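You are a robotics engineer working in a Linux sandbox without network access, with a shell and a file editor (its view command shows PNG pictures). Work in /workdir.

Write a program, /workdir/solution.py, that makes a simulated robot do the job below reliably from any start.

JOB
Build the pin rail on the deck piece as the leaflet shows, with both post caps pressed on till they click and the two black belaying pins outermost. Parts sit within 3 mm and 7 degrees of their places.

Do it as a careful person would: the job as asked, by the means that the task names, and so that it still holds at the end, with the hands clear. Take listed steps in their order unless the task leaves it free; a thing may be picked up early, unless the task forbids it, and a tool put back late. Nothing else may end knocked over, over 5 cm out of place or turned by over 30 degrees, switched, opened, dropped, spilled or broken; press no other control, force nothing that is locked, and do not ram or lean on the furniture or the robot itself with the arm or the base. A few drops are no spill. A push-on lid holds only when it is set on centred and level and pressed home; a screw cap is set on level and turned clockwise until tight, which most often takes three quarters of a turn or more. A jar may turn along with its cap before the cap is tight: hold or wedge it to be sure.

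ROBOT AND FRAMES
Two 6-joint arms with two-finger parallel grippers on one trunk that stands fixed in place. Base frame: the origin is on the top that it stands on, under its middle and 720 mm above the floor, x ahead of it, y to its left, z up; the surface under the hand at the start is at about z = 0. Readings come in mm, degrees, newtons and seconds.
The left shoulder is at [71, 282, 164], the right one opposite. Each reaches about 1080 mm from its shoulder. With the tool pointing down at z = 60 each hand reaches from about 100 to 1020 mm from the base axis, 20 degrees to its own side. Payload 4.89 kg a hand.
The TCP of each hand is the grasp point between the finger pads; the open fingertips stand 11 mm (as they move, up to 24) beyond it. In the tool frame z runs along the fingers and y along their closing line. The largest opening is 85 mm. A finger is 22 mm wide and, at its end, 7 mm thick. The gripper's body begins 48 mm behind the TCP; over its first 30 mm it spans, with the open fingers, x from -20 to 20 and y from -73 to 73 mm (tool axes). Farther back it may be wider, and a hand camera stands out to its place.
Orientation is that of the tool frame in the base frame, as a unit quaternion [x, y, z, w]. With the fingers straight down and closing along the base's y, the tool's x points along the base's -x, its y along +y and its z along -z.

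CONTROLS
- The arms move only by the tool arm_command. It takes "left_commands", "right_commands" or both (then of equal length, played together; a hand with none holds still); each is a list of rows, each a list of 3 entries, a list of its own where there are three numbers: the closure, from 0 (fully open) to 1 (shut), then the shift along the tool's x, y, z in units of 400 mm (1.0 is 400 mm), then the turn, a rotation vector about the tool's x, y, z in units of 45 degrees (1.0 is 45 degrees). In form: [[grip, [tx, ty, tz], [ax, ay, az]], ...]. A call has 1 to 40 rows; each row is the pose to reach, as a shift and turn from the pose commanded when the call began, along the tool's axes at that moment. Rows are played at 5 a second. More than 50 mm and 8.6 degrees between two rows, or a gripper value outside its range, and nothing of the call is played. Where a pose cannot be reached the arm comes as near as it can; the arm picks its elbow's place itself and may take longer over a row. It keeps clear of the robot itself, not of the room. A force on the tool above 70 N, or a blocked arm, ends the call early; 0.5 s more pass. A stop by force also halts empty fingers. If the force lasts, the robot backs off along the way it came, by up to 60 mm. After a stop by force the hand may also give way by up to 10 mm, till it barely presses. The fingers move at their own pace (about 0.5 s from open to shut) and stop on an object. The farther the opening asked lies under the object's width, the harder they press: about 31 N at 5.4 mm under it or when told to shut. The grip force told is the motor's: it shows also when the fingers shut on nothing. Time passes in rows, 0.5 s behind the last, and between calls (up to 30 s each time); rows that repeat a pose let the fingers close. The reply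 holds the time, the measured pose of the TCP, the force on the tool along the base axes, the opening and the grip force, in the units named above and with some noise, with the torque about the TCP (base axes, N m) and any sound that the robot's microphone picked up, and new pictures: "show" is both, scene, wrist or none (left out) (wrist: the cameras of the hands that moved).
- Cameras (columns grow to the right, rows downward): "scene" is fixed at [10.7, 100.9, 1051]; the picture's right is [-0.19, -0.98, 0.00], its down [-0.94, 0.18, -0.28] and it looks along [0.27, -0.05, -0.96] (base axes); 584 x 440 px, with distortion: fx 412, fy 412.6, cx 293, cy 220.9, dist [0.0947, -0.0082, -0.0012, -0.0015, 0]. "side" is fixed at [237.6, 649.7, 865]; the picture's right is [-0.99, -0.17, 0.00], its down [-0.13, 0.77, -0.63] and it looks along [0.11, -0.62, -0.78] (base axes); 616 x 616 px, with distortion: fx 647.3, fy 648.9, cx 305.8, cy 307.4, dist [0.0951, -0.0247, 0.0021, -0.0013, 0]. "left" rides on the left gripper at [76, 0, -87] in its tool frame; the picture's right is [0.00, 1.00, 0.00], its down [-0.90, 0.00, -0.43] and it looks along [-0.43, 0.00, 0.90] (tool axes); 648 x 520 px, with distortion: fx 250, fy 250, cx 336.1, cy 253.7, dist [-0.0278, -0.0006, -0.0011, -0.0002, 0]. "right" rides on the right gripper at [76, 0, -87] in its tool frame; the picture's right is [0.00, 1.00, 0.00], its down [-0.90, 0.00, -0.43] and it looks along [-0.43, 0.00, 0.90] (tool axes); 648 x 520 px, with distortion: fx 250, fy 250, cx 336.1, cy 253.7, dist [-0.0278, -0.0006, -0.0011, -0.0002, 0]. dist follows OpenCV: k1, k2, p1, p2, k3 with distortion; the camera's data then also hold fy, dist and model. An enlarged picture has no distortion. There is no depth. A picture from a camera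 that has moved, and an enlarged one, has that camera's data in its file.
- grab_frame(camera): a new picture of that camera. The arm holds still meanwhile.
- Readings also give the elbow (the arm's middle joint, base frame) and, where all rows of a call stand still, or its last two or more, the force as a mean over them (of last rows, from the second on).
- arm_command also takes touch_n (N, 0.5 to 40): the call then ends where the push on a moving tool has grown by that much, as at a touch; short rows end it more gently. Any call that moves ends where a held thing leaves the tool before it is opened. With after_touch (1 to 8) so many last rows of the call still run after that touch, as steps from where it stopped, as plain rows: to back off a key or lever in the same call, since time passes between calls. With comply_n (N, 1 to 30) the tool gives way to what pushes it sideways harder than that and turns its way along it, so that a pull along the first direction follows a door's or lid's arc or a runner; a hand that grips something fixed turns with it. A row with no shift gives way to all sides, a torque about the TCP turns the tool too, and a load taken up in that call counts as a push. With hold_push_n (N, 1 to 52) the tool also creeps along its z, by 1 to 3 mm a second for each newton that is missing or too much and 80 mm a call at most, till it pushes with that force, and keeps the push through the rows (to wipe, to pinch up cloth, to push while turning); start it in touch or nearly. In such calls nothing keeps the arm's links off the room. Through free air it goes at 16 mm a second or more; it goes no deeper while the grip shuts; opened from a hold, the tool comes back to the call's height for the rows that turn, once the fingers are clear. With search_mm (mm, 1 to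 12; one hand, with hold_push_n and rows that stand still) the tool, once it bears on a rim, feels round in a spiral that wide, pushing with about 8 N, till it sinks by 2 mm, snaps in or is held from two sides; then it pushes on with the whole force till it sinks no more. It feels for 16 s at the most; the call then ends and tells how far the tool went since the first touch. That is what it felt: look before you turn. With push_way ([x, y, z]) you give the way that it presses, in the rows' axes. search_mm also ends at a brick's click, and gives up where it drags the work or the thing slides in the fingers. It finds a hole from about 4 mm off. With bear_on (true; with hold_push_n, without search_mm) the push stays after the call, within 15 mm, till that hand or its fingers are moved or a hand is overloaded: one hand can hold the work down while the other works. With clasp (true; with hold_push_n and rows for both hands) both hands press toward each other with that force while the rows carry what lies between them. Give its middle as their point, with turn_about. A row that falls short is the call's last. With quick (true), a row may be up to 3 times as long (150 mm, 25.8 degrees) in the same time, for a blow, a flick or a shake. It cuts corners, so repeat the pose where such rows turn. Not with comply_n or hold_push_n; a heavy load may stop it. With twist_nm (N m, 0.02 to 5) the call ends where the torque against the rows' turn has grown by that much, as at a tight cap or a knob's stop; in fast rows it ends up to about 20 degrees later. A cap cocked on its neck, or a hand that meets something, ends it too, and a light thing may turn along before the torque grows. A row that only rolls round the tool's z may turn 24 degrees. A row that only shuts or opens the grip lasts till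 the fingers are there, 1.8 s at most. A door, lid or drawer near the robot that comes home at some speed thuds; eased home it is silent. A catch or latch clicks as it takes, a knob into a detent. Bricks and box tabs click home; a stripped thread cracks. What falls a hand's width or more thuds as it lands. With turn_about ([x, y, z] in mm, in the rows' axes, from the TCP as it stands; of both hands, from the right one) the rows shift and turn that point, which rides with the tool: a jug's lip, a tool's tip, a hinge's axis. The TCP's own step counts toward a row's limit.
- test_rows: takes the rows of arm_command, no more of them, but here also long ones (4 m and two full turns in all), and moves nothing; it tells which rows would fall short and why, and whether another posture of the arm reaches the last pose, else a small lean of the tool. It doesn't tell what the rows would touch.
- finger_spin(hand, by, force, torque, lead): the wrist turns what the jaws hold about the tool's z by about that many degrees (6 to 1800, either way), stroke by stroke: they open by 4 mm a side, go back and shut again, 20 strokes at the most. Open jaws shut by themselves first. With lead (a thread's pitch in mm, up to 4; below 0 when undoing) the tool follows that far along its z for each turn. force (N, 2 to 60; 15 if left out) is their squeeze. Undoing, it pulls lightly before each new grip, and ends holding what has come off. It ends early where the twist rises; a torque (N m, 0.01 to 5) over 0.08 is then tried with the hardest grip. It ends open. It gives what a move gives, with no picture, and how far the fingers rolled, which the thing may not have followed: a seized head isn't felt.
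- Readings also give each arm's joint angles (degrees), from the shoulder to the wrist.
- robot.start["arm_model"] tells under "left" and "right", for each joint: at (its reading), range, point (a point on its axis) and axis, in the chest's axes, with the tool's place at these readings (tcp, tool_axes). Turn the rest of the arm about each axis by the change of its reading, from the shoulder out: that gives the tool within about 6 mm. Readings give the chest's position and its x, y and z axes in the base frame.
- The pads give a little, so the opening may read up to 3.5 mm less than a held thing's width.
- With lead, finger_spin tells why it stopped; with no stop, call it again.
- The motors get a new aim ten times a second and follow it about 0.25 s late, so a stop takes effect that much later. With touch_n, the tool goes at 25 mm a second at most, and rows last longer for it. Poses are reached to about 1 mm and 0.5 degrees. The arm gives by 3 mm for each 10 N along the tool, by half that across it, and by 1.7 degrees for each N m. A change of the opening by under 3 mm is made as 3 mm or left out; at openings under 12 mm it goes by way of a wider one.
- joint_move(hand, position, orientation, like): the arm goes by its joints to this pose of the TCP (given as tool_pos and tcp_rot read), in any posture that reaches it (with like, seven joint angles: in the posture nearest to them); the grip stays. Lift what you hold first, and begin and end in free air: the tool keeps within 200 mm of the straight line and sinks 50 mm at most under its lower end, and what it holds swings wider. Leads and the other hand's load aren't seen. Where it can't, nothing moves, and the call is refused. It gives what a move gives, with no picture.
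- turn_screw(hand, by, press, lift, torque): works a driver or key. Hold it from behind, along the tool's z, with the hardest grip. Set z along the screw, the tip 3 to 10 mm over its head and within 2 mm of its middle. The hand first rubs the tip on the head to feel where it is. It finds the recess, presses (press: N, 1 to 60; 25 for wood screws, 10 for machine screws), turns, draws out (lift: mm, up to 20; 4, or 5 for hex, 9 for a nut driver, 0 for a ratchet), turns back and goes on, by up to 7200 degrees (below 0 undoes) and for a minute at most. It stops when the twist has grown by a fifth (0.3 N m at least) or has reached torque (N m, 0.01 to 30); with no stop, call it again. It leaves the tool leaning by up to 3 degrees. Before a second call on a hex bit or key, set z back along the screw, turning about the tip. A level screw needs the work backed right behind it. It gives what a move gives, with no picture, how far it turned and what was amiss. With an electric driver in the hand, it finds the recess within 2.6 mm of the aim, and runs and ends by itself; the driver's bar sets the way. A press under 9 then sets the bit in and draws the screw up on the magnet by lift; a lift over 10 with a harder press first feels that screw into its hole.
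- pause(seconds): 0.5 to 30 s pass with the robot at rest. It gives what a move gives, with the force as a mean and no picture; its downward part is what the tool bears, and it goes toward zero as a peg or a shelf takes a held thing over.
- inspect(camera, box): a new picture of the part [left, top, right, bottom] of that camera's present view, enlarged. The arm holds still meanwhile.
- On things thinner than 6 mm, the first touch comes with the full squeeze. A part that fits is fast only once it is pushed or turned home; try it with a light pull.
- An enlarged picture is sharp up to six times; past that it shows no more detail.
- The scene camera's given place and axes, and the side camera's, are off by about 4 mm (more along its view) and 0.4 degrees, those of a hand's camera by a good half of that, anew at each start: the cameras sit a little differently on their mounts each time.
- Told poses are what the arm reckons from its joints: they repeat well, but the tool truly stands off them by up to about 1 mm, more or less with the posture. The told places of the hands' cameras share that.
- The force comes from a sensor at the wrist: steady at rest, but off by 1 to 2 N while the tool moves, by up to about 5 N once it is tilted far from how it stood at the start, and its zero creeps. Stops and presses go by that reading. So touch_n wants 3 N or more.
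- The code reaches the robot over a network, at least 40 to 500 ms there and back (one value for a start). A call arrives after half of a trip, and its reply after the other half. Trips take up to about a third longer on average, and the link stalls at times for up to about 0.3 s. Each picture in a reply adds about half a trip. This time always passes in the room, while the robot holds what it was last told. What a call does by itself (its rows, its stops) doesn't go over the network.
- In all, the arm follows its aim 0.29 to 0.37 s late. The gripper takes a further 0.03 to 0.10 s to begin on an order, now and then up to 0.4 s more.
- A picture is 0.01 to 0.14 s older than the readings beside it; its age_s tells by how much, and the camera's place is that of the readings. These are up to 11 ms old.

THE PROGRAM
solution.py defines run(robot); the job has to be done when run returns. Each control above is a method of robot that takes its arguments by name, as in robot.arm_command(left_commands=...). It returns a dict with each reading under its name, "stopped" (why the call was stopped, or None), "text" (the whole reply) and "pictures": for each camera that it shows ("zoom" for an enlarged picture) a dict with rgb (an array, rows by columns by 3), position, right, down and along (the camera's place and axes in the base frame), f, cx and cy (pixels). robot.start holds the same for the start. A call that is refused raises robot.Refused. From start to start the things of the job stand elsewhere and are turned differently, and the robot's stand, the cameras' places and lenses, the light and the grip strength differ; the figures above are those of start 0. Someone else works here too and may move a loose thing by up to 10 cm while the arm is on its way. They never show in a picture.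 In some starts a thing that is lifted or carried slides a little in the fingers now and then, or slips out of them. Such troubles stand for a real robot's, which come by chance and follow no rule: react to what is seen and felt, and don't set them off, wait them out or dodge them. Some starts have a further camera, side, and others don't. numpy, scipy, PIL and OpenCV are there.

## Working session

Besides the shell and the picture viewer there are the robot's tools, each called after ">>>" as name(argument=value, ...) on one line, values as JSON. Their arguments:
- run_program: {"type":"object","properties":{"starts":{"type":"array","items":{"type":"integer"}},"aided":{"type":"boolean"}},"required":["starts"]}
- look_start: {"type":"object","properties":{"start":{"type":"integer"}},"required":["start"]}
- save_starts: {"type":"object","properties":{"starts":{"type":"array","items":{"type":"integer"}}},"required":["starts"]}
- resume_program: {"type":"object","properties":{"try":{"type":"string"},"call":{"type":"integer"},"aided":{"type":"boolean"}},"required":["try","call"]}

Start 0 reads:
clock: 0.0
left_tool_pos: [590.7, 329.9, 350.6]
left_tcp_rot: [0.0, 1.0, 0.0, 0.0]
left_force: [0.0, 0.0, 0.0]
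left_torque: [0.0, 0.0, 0.0]
left_finger_gap: 85.3
left_grip_force: 0.1
left_joint angles: [-4.8, 4.0, 0.0, 85.3, 89.3, 90.0, -4.8]
left_elbow: [90.1, 415.0, 588.0]
right_tool_pos: [537.4, -159.3, 329.3]
right_tcp_rot: [0.0, 1.0, 0.001, -0.001]
right_force: [0.0, 0.0, 0.0]
right_torque: [0.0, 0.0, 0.0]
right_finger_gap: 85.3
right_grip_force: 0.0
right_joint angles: [14.3, 4.8, 0.0, 87.6, 92.3, 89.9, 14.4]
right_elbow: [92.9, -403.9, 588.0]
chest position: [-0.0, 0.0, 164.1]
chest axes: [[1.0, 0.0, 0.0], [0.0, 1.0, 0.0], [0.0, 0.0, 1.0]]
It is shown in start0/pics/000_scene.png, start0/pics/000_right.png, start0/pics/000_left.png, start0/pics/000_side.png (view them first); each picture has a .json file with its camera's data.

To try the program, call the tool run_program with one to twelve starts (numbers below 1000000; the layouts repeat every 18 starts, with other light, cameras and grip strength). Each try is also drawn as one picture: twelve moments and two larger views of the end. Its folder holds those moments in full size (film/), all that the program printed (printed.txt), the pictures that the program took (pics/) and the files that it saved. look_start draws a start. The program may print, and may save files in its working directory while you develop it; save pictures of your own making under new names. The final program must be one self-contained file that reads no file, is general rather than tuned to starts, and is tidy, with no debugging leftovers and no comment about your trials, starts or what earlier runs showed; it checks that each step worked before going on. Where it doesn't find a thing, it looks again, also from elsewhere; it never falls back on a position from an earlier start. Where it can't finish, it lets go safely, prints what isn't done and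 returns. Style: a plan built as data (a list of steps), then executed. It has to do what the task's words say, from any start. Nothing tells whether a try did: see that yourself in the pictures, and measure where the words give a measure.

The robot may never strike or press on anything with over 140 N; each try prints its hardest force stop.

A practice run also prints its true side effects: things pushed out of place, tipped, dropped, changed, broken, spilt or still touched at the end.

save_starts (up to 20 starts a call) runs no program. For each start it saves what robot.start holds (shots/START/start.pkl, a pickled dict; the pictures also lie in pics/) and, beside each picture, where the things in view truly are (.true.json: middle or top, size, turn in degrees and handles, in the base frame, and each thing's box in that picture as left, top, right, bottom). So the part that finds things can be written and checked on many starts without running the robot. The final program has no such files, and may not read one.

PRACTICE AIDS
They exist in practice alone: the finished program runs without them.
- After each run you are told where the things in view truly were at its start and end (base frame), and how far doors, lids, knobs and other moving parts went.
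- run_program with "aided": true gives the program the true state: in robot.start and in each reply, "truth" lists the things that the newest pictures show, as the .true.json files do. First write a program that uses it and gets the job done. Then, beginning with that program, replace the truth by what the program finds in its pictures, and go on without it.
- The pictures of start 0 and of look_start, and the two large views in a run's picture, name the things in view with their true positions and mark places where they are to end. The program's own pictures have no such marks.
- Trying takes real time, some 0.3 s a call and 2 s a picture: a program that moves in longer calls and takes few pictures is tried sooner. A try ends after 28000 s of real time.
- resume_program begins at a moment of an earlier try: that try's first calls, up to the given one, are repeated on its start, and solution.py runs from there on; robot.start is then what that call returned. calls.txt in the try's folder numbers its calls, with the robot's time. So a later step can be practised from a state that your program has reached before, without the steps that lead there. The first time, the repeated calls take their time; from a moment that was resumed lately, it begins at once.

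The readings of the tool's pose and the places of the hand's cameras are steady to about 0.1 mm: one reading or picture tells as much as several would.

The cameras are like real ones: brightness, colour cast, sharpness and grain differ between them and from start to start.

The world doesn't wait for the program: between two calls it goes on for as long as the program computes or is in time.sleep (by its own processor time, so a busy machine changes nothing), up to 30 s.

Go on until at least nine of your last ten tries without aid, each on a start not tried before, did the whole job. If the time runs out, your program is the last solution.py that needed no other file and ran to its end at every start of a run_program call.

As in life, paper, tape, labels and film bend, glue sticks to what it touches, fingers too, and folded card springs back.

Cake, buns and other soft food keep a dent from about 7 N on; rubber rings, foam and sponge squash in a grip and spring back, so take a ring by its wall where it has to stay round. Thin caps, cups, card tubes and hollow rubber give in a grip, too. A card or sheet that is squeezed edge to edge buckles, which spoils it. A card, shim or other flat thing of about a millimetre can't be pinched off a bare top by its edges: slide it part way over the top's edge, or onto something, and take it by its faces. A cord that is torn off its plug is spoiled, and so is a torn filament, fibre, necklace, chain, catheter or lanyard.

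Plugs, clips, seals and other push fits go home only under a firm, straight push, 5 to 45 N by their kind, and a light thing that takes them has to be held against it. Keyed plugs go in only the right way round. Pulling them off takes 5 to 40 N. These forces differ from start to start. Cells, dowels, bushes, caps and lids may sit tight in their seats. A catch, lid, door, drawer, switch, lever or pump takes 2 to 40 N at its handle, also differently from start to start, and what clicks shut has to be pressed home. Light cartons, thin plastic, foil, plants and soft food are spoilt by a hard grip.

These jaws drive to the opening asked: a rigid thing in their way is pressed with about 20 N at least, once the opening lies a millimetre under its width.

```bash
cd /workdir; ls -laR . | head -60; cat start0/pics/*.json; nproc; python3 --version
```

```text
.:
total 16
drwxr-xr-x  4 agent agent 4096 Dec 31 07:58 .
drwxr-xr-x 22 root  root  4096 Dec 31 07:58 ..
drwxr-xr-x  2 agent agent 4096 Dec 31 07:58 pics
drwxr-xr-x  3 agent agent 4096 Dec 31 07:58 start0

./pics:
total 8
drwxr-xr-x 2 agent agent 4096 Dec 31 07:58 .
drwxr-xr-x 4 agent agent 4096 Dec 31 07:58 ..

./start0:
total 12
drwxr-xr-x 3 agent agent 4096 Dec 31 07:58 .
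drwxr-xr-x 4 agent agent 4096 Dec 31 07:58 ..
drwxr-xr-x 2 agent agent 4096 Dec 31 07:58 pics

./start0/pics:
total 1660
drwxr-xr-x 2 agent agent   4096 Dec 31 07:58 .
drwxr-xr-x 3 agent agent   4096 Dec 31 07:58 ..
-rw-r--r-- 1 agent agent    273 Jan  1  1970 000_left.json
-rw-r--r-- 1 agent agent 393170 Jan  1  1970 000_left.png
-rw-r--r-- 1 agent agent    275 Jan  1  1970 000_right.json
-rw-r--r-- 1 agent agent 390705 Jan  1  1970 000_right.png
-rw-r--r-- 1 agent agent    275 Jan  1  1970 000_scene.json
-rw-r--r-- 1 agent agent 368260 Jan  1  1970 000_scene.png
-rw-r--r-- 1 agent agent    275 Jan  1  1970 000_side.json
-rw-r--r-- 1 agent agent 517446 Jan  1  1970 000_side.png
{"position": [515.0, 329.9, 437.0], "right": [-0.0008, 1.0, -0.0005], "down": [0.9025, 0.001, 0.4307], "along": [0.4307, -0.0002, -0.9025], "f": 250.0, "cx": 336.1, "cy": 253.7, "fy": 250.0, "dist": [-0.0278, -0.0006, -0.0011, -0.0002, 0], "model": "radial", "age_s": 0.08}{"position": [462.1, -159.5, 417.0], "right": [-0.0001, 1.0, 0.0004], "down": [0.9026, -0.0001, 0.4303], "along": [0.4303, 0.0004, -0.9026], "f": 250.0, "cx": 336.1, "cy": 253.7, "fy": 250.0, "dist": [-0.0278, -0.0006, -0.0011, -0.0002, 0], "model": "radial", "age_s": 0.084}{"position": [10.7, 100.9, 1051.0], "right": [-0.1898, -0.9818, 0.0], "down": [-0.9427, 0.1822, -0.2794], "along": [0.2743, -0.053, -0.9602], "f": 412.0, "cx": 293.0, "cy": 220.9, "fy": 412.6, "dist": [0.0947, -0.0082, -0.0012, -0.0015, 0], "model": "radial", "age_s": 0.083}{"position": [237.6, 649.7, 865.0], "right": [-0.9857, -0.1685, 0.0], "down": [-0.1313, 0.7686, -0.6261], "along": [0.1055, -0.6172, -0.7797], "f": 647.3, "cx": 305.8, "cy": 307.4, "fy": 648.9, "dist": [0.0951, -0.0247, 0.0021, -0.0013, 0], "model": "radial", "age_s": 0.079}2
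Python 3.13.15
```

View /workdir/start0/pics/000_scene.png

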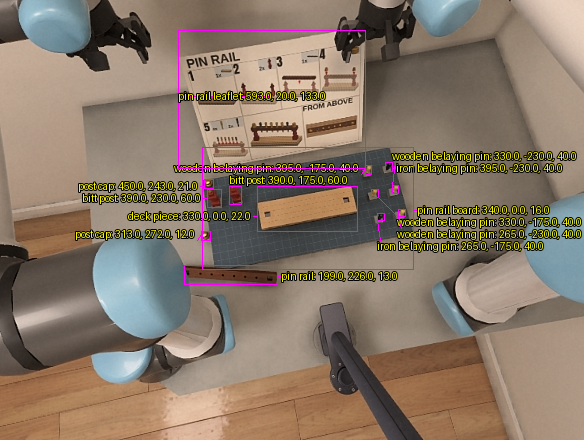

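View /workdir/start0/pics/000_right.png

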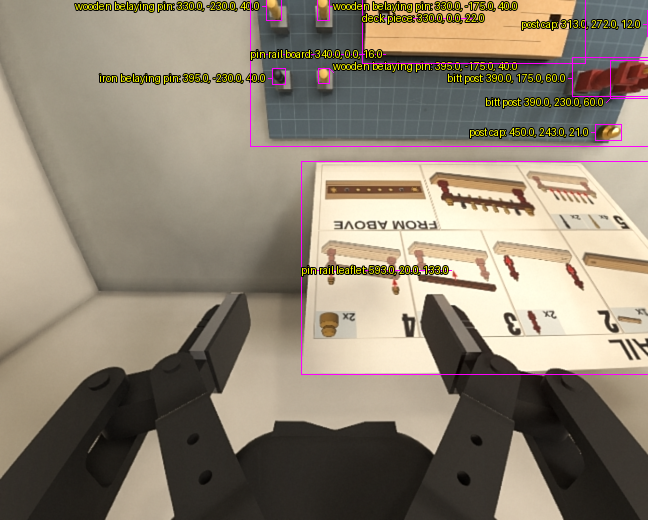

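View /workdir/start0/pics/000_left.png

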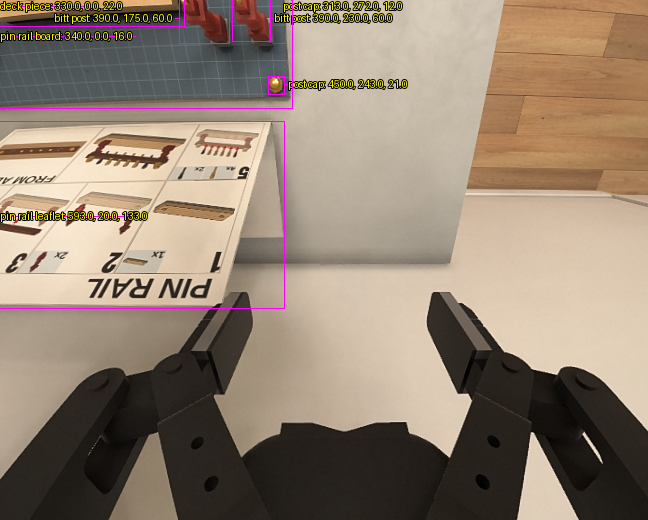

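View /workdir/start0/pics/000_side.png

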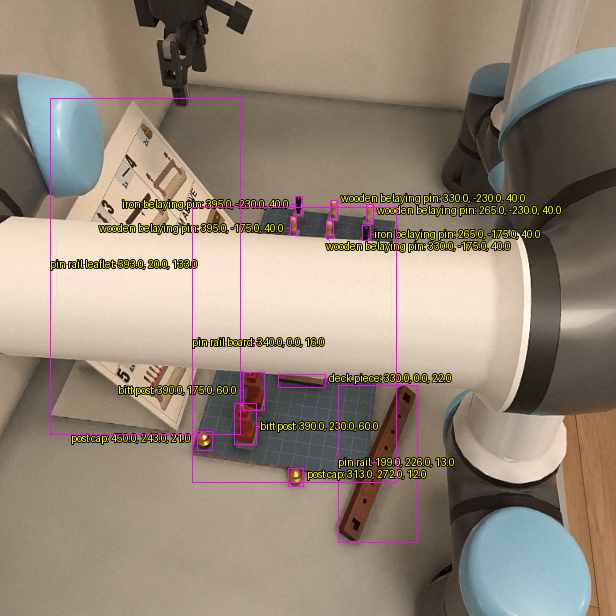

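>>> save_starts(starts=[0,1,2,3,4,5,6,7,8,9,10,11,12,13,14,15,16,17])

```text
shots/0: start.pkl, pics/000_scene.true.json, pics/000_right.true.json, pics/000_left.true.json, pics/000_side.true.json
shots/1: start.pkl, pics/000_scene.true.json, pics/000_right.true.json, pics/000_left.true.json, pics/000_side.true.json
shots/2: start.pkl, pics/000_scene.true.json, pics/000_right.true.json, pics/000_left.true.json, pics/000_side.true.json
shots/3: start.pkl, pics/000_scene.true.json, pics/000_right.true.json, pics/000_left.true.json, pics/000_side.true.json
shots/4: start.pkl, pics/000_scene.true.json, pics/000_right.true.json, pics/000_left.true.json, pics/000_side.true.json
shots/5: start.pkl, pics/000_scene.true.json, pics/000_right.true.json, pics/000_left.true.json, pics/000_side.true.json
shots/6: start.pkl, pics/000_scene.true.json, pics/000_right.true.json, pics/000_left.true.json, pics/000_side.true.json
shots/7: start.pkl, pics/000_scene.true.json, pics/000_right.true.json, pics/000_left.true.json, pics/000_side.true.json
shots/8: start.pkl, pics/000_scene.true.json, pics/000_right.true.json, pics/000_left.true.json, pics/000_side.true.json
shots/9: start.pkl, pics/000_scene.true.json, pics/000_right.true.json, pics/000_left.true.json, pics/000_side.true.json
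shots/10: start.pkl, pics/000_scene.true.json, pics/000_right.true.json, pics/000_left.true.json, pics/000_side.true.json
shots/11: start.pkl, pics/000_scene.true.json, pics/000_right.true.json, pics/000_left.true.json, pics/000_side.true.json
shots/12: start.pkl, pics/000_scene.true.json, pics/000_right.true.json, pics/000_left.true.json, pics/000_side.true.json
shots/13: start.pkl, pics/000_scene.true.json, pics/000_right.true.json, pics/000_left.true.json, pics/000_side.true.json
shots/14: start.pkl, pics/000_scene.true.json, pics/000_right.true.json, pics/000_left.true.json, pics/000_side.true.json
shots/15: start.pkl, pics/000_scene.true.json, pics/000_right.true.json, pics/000_left.true.json, pics/000_side.true.json
shots/16: start.pkl, pics/000_scene.true.json, pics/000_right.true.json, pics/000_left.true.json, pics/000_side.true.json
shots/17: start.pkl, pics/000_scene.true.json, pics/000_right.true.json, pics/000_left.true.json, pics/000_side.true.json
```

```bash
cd /workdir; ls shots/0 shots/0/pics; cat shots/0/pics/000_scene.true.json; python3 -c "
import pickle
s=pickle.load(open('shots/0/start.pkl','rb'))
for k,v in s.items():
    if k=='pictures':
        for c,p in v.items(): print(c,{a:(b if a!='rgb' else b.shape) for a,b in p.items()})
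    else: print(k,repr(v))
"
```

```text
shots/0:
pics
start.pkl

shots/0/pics:
000_left.json
000_left.png
000_left.true.json
000_right.json
000_right.png
000_right.true.json
000_scene.json
000_scene.png
000_scene.true.json
000_side.json
000_side.png
000_side.true.json
{"time_s": 0.0, "things": [{"name": "bitt post", "centre": [390.0, 175.0, 60.0], "size": [22.0, 22.0, 102.0], "yaw": -90.0, "tilt": 0, "foot_top_z": [9.0, 111.0], "box": [229, 186, 241, 204]}, {"name": "bitt post", "centre": [390.0, 230.0, 60.0], "size": [22.0, 22.0, 102.0], "yaw": -90.0, "tilt": 0, "foot_top_z": [9.0, 111.0], "box": [207, 189, 221, 207]}, {"name": "pin rail", "centre": [199.0, 226.0, 13.0], "size": [240.0, 26.0, 14.0], "yaw": -105.0, "tilt": 34, "foot_top_z": [0.0, 26.0], "box": [184, 265, 277, 284]}, {"name": "iron belaying pin", "centre": [395.0, -230.0, 40.0], "size": [12.0, 12.0, 61.0], "yaw": -90.0, "tilt": 0, "foot_top_z": [9.0, 70.0], "box": [385, 162, 392, 171]}, {"name": "wooden belaying pin", "centre": [395.0, -175.0, 40.0], "size": [12.0, 12.0, 61.0], "yaw": -90.0, "tilt": 0, "foot_top_z": [9.0, 70.0], "box": [365, 165, 371, 174]}, {"name": "wooden belaying pin", "centre": [330.0, -175.0, 40.0], "size": [12.0, 12.0, 61.0], "yaw": -90.0, "tilt": 0, "foot_top_z": [9.0, 70.0], "box": [371, 189, 378, 197]}, {"name": "wooden belaying pin", "centre": [330.0, -230.0, 40.0], "size": [12.0, 12.0, 61.0], "yaw": -90.0, "tilt": 0, "foot_top_z": [9.0, 70.0], "box": [392, 185, 398, 193]}, {"name": "wooden belaying pin", "centre": [265.0, -230.0, 40.0], "size": [12.0, 12.0, 61.0], "yaw": -90.0, "tilt": 0, "foot_top_z": [9.0, 70.0], "box": [398, 209, 405, 216]}, {"name": "iron belaying pin", "centre": [265.0, -175.0, 40.0], "size": [12.0, 12.0, 61.0], "yaw": -90.0, "tilt": 0, "foot_top_z": [9.0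, 70.0], "box": [377, 213, 384, 220]}, {"name": "post cap", "centre": [313.0, 272.0, 12.0], "size": [20.0, 20.0, 24.0], "yaw": -152.0, "tilt": 0, "foot_top_z": [0.0, 24.0], "box": [201, 231, 210, 240]}, {"name": "post cap", "centre": [450.0, 243.0, 21.0], "size": [20.0, 20.0, 24.0], "yaw": 130.0, "tilt": 0, "foot_top_z": [9.0, 33.0], "box": [204, 179, 213, 188]}, {"name": "pin rail leaflet", "centre": [593.0, 20.0, 133.0], "size": [420.0, 193.0, 265.0], "yaw": -90.0, "tilt": 0, "foot_top_z": [0.0, 265.0], "box": [178, 30, 365, 168]}, {"name": "deck piece", "centre": [330.0, 0.0, 22.0], "size": [250.0, 70.0, 26.0], "yaw": -90.0, "tilt": 0, "foot_top_z": [9.0, 35.0], "box": [257, 186, 357, 231]}, {"name": "pin rail board", "centre": [340.0, 0.0, 16.0], "size": [520.0, 250.0, 31.0], "yaw": -90.0, "tilt": 0, "foot_top_z": [0.0, 31.0], "box": [202, 147, 413, 269]}]}stopped None
text 'clock: 0.0\nleft_tool_pos: [590.7, 329.9, 350.6]\nleft_tcp_rot: [0.0, 1.0, 0.0, 0.0]\nleft_force: [0.0, 0.0, 0.0]\nleft_torque: [0.0, 0.0, 0.0]\nleft_finger_gap: 85.3\nleft_grip_force: 0.1\nleft_joint angles: [-4.8, 4.0, 0.0, 85.3, 89.3, 90.0, -4.8]\nleft_elbow: [90.1, 415.0, 588.0]\nright_tool_pos: [537.4, -159.3, 329.3]\nright_tcp_rot: [0.0, 1.0, 0.001, -0.001]\nright_force: [0.0, 0.0, 0.0]\nright_torque: [0.0, 0.0, 0.0]\nright_finger_gap: 85.3\nright_grip_force: 0.0\nright_joint angles: [14.3, 4.8, 0.0, 87.6, 92.3, 89.9, 14.4]\nright_elbow: [92.9, -403.9, 588.0]\nchest position: [-0.0, 0.0, 164.1]\nchest axes: [[1.0, 0.0, 0.0], [0.0, 1.0, 0.0], [0.0, 0.0, 1.0]]'
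clock 0.0
left_tool_pos [590.7, 329.9, 350.6]
left_tcp_rot [0.0, 1.0, 0.0, 0.0]
left_force [0.0, 0.0, 0.0]
left_torque [0.0, 0.0, 0.0]
left_finger_gap 85.3
left_grip_force 0.1
left_joint angles [-4.8, 4.0, 0.0, 85.3, 89.3, 90.0, -4.8]
left_elbow [90.1, 415.0, 588.0]
right_tool_pos [537.4, -159.3, 329.3]
right_tcp_rot [0.0, 1.0, 0.001, -0.001]
right_force [0.0, 0.0, 0.0]
right_torque [0.0, 0.0, 0.0]
right_finger_gap 85.3
right_grip_force 0.0
right_joint angles [14.3, 4.8, 0.0, 87.6, 92.3, 89.9, 14.4]
right_elbow [92.9, -403.9, 588.0]
chest position [-0.0, 0.0, 164.1]
chest axes [[1.0, 0.0, 0.0], [0.0, 1.0, 0.0], [0.0, 0.0, 1.0]]
scene {'position': array([  10.7,  100.9, 1051. ]), 'right': array([-0.1898, -0.9818,  0.    ]), 'down': array([-0.9427,  0.1822, -0.2794]), 'along': array([ 0.2743, -0.053 , -0.9602]), 'f': 412.0, 'cx': 293.0, 'cy': 220.9, 'fy': 412.6, 'dist': array([ 0.0947, -0.0082, -0.0012, -0.0015,  0.    ]), 'model': 'radial', 'age_s': 0.083, 'rgb': (440, 584, 3)}
right {'position': array([ 462.1, -159.5,  417. ]), 'right': array([-1.e-04,  1.e+00,  4.e-04]), 'down': array([ 9.026e-01, -1.000e-04,  4.303e-01]), 'along': array([ 4.303e-01,  4.000e-04, -9.026e-01]), 'f': 250.0, 'cx': 336.1, 'cy': 253.7, 'fy': 250.0, 'dist': array([-0.0278, -0.0006, -0.0011, -0.0002,  0.    ]), 'model': 'radial', 'age_s': 0.084, 'rgb': (520, 648, 3)}
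left {'position': array([515. , 329.9, 437. ]), 'right': array([-8.e-04,  1.e+00, -5.e-04]), 'down': array([0.9025, 0.001 , 0.4307]), 'along': array([ 4.307e-01, -2.000e-04, -9.025e-01]), 'f': 250.0, 'cx': 336.1, 'cy': 253.7, 'fy': 250.0, 'dist': array([-0.0278, -0.0006, -0.0011, -0.0002,  0.    ]), 'model': 'radial', 'age_s': 0.08, 'rgb': (520, 648, 3)}
side {'position': array([237.6, 649.7, 865. ]), 'right': array([-0.9857, -0.1685,  0.    ]), 'down': array([-0.1313,  0.7686, -0.6261]), 'along': array([ 0.1055, -0.6172, -0.7797]), 'f': 647.3, 'cx': 305.8, 'cy': 307.4, 'fy': 648.9, 'dist': array([ 0.0951, -0.0247,  0.0021, -0.0013,  0.    ]), 'model': 'radial', 'age_s': 0.079, 'rgb': (616, 616, 3)}
arm_model {'left': {'at': [-4.76, 3.99, 0.0, 85.31, 89.27, 90.01, -4.75], 'range': [[-170.0, 170.0], [-95.0, 112.0], [0.0, 0.0], [2.0, 164.0], [-66.0, 273.0], [-170.0, 170.0], [-175.0, 175.0]], 'point': [[60.0, 420.0, 0.0], [71.5, 282.5, 0.0], [71.5, 282.5, 0.0], [90.1, 415.5, 424.0], [480.7, 448.0, 428.8], [491.2, 321.5, 428.8], [590.8, 329.8, 328.7]], 'axis': [[0.0, 0.0, -1.0], [-0.0831, 0.9965, 0.0], [0.0, 0.0, 0.0], [-0.0831, 0.9965, 0.0], [0.0831, -0.9965, 0.0], [0.9965, 0.0831, -0.0007], [0.0007, -0.0001, 1.0]], 'slides': [False, False, False, False, False, False, False], 'tcp': [590.7, 329.8, 186.6], 'tool_axes': [[-1.0, -0.0002, 0.0007], [-0.0002, 1.0, 0.0001], [-0.0007, 0.0001, -1.0]]}, 'right': {'at': [14.33, 4.79, 0.0, 87.58, 92.31, 89.91, 14.38], 'range': [[-170.0, 170.0], [-95.0, 112.0], [0.0, 0.0], [2.0, 164.0], [-66.0, 273.0], [-170.0, 170.0], [-175.0, 175.0]], 'point': [[60.0, -420.0, 0.0], [25.8, -286.3, 0.0], [25.8, -286.3, 0.0], [92.6, -404.4, 423.6], [472.1, -307.5, 407.4], [440.7, -184.4, 407.4], [537.4, -159.5, 307.3]], 'axis': [[0.0, 0.0, 1.0], [-0.2476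, 0.9689, 0.0], [0.0, 0.0, 0.0], [-0.2476, 0.9689, 0.0], [0.2476, -0.9689, 0.0], [-0.9689, -0.2476, 0.0009], [-0.0013, 0.0013, -1.0]], 'slides': [False, False, False, False, False, False, False], 'tcp': [537.2, -159.3, 165.2], 'tool_axes': [[-1.0, 0.0008, 0.0013], [0.0008, 1.0, 0.0013], [-0.0013, 0.0013, -1.0]]}}
```

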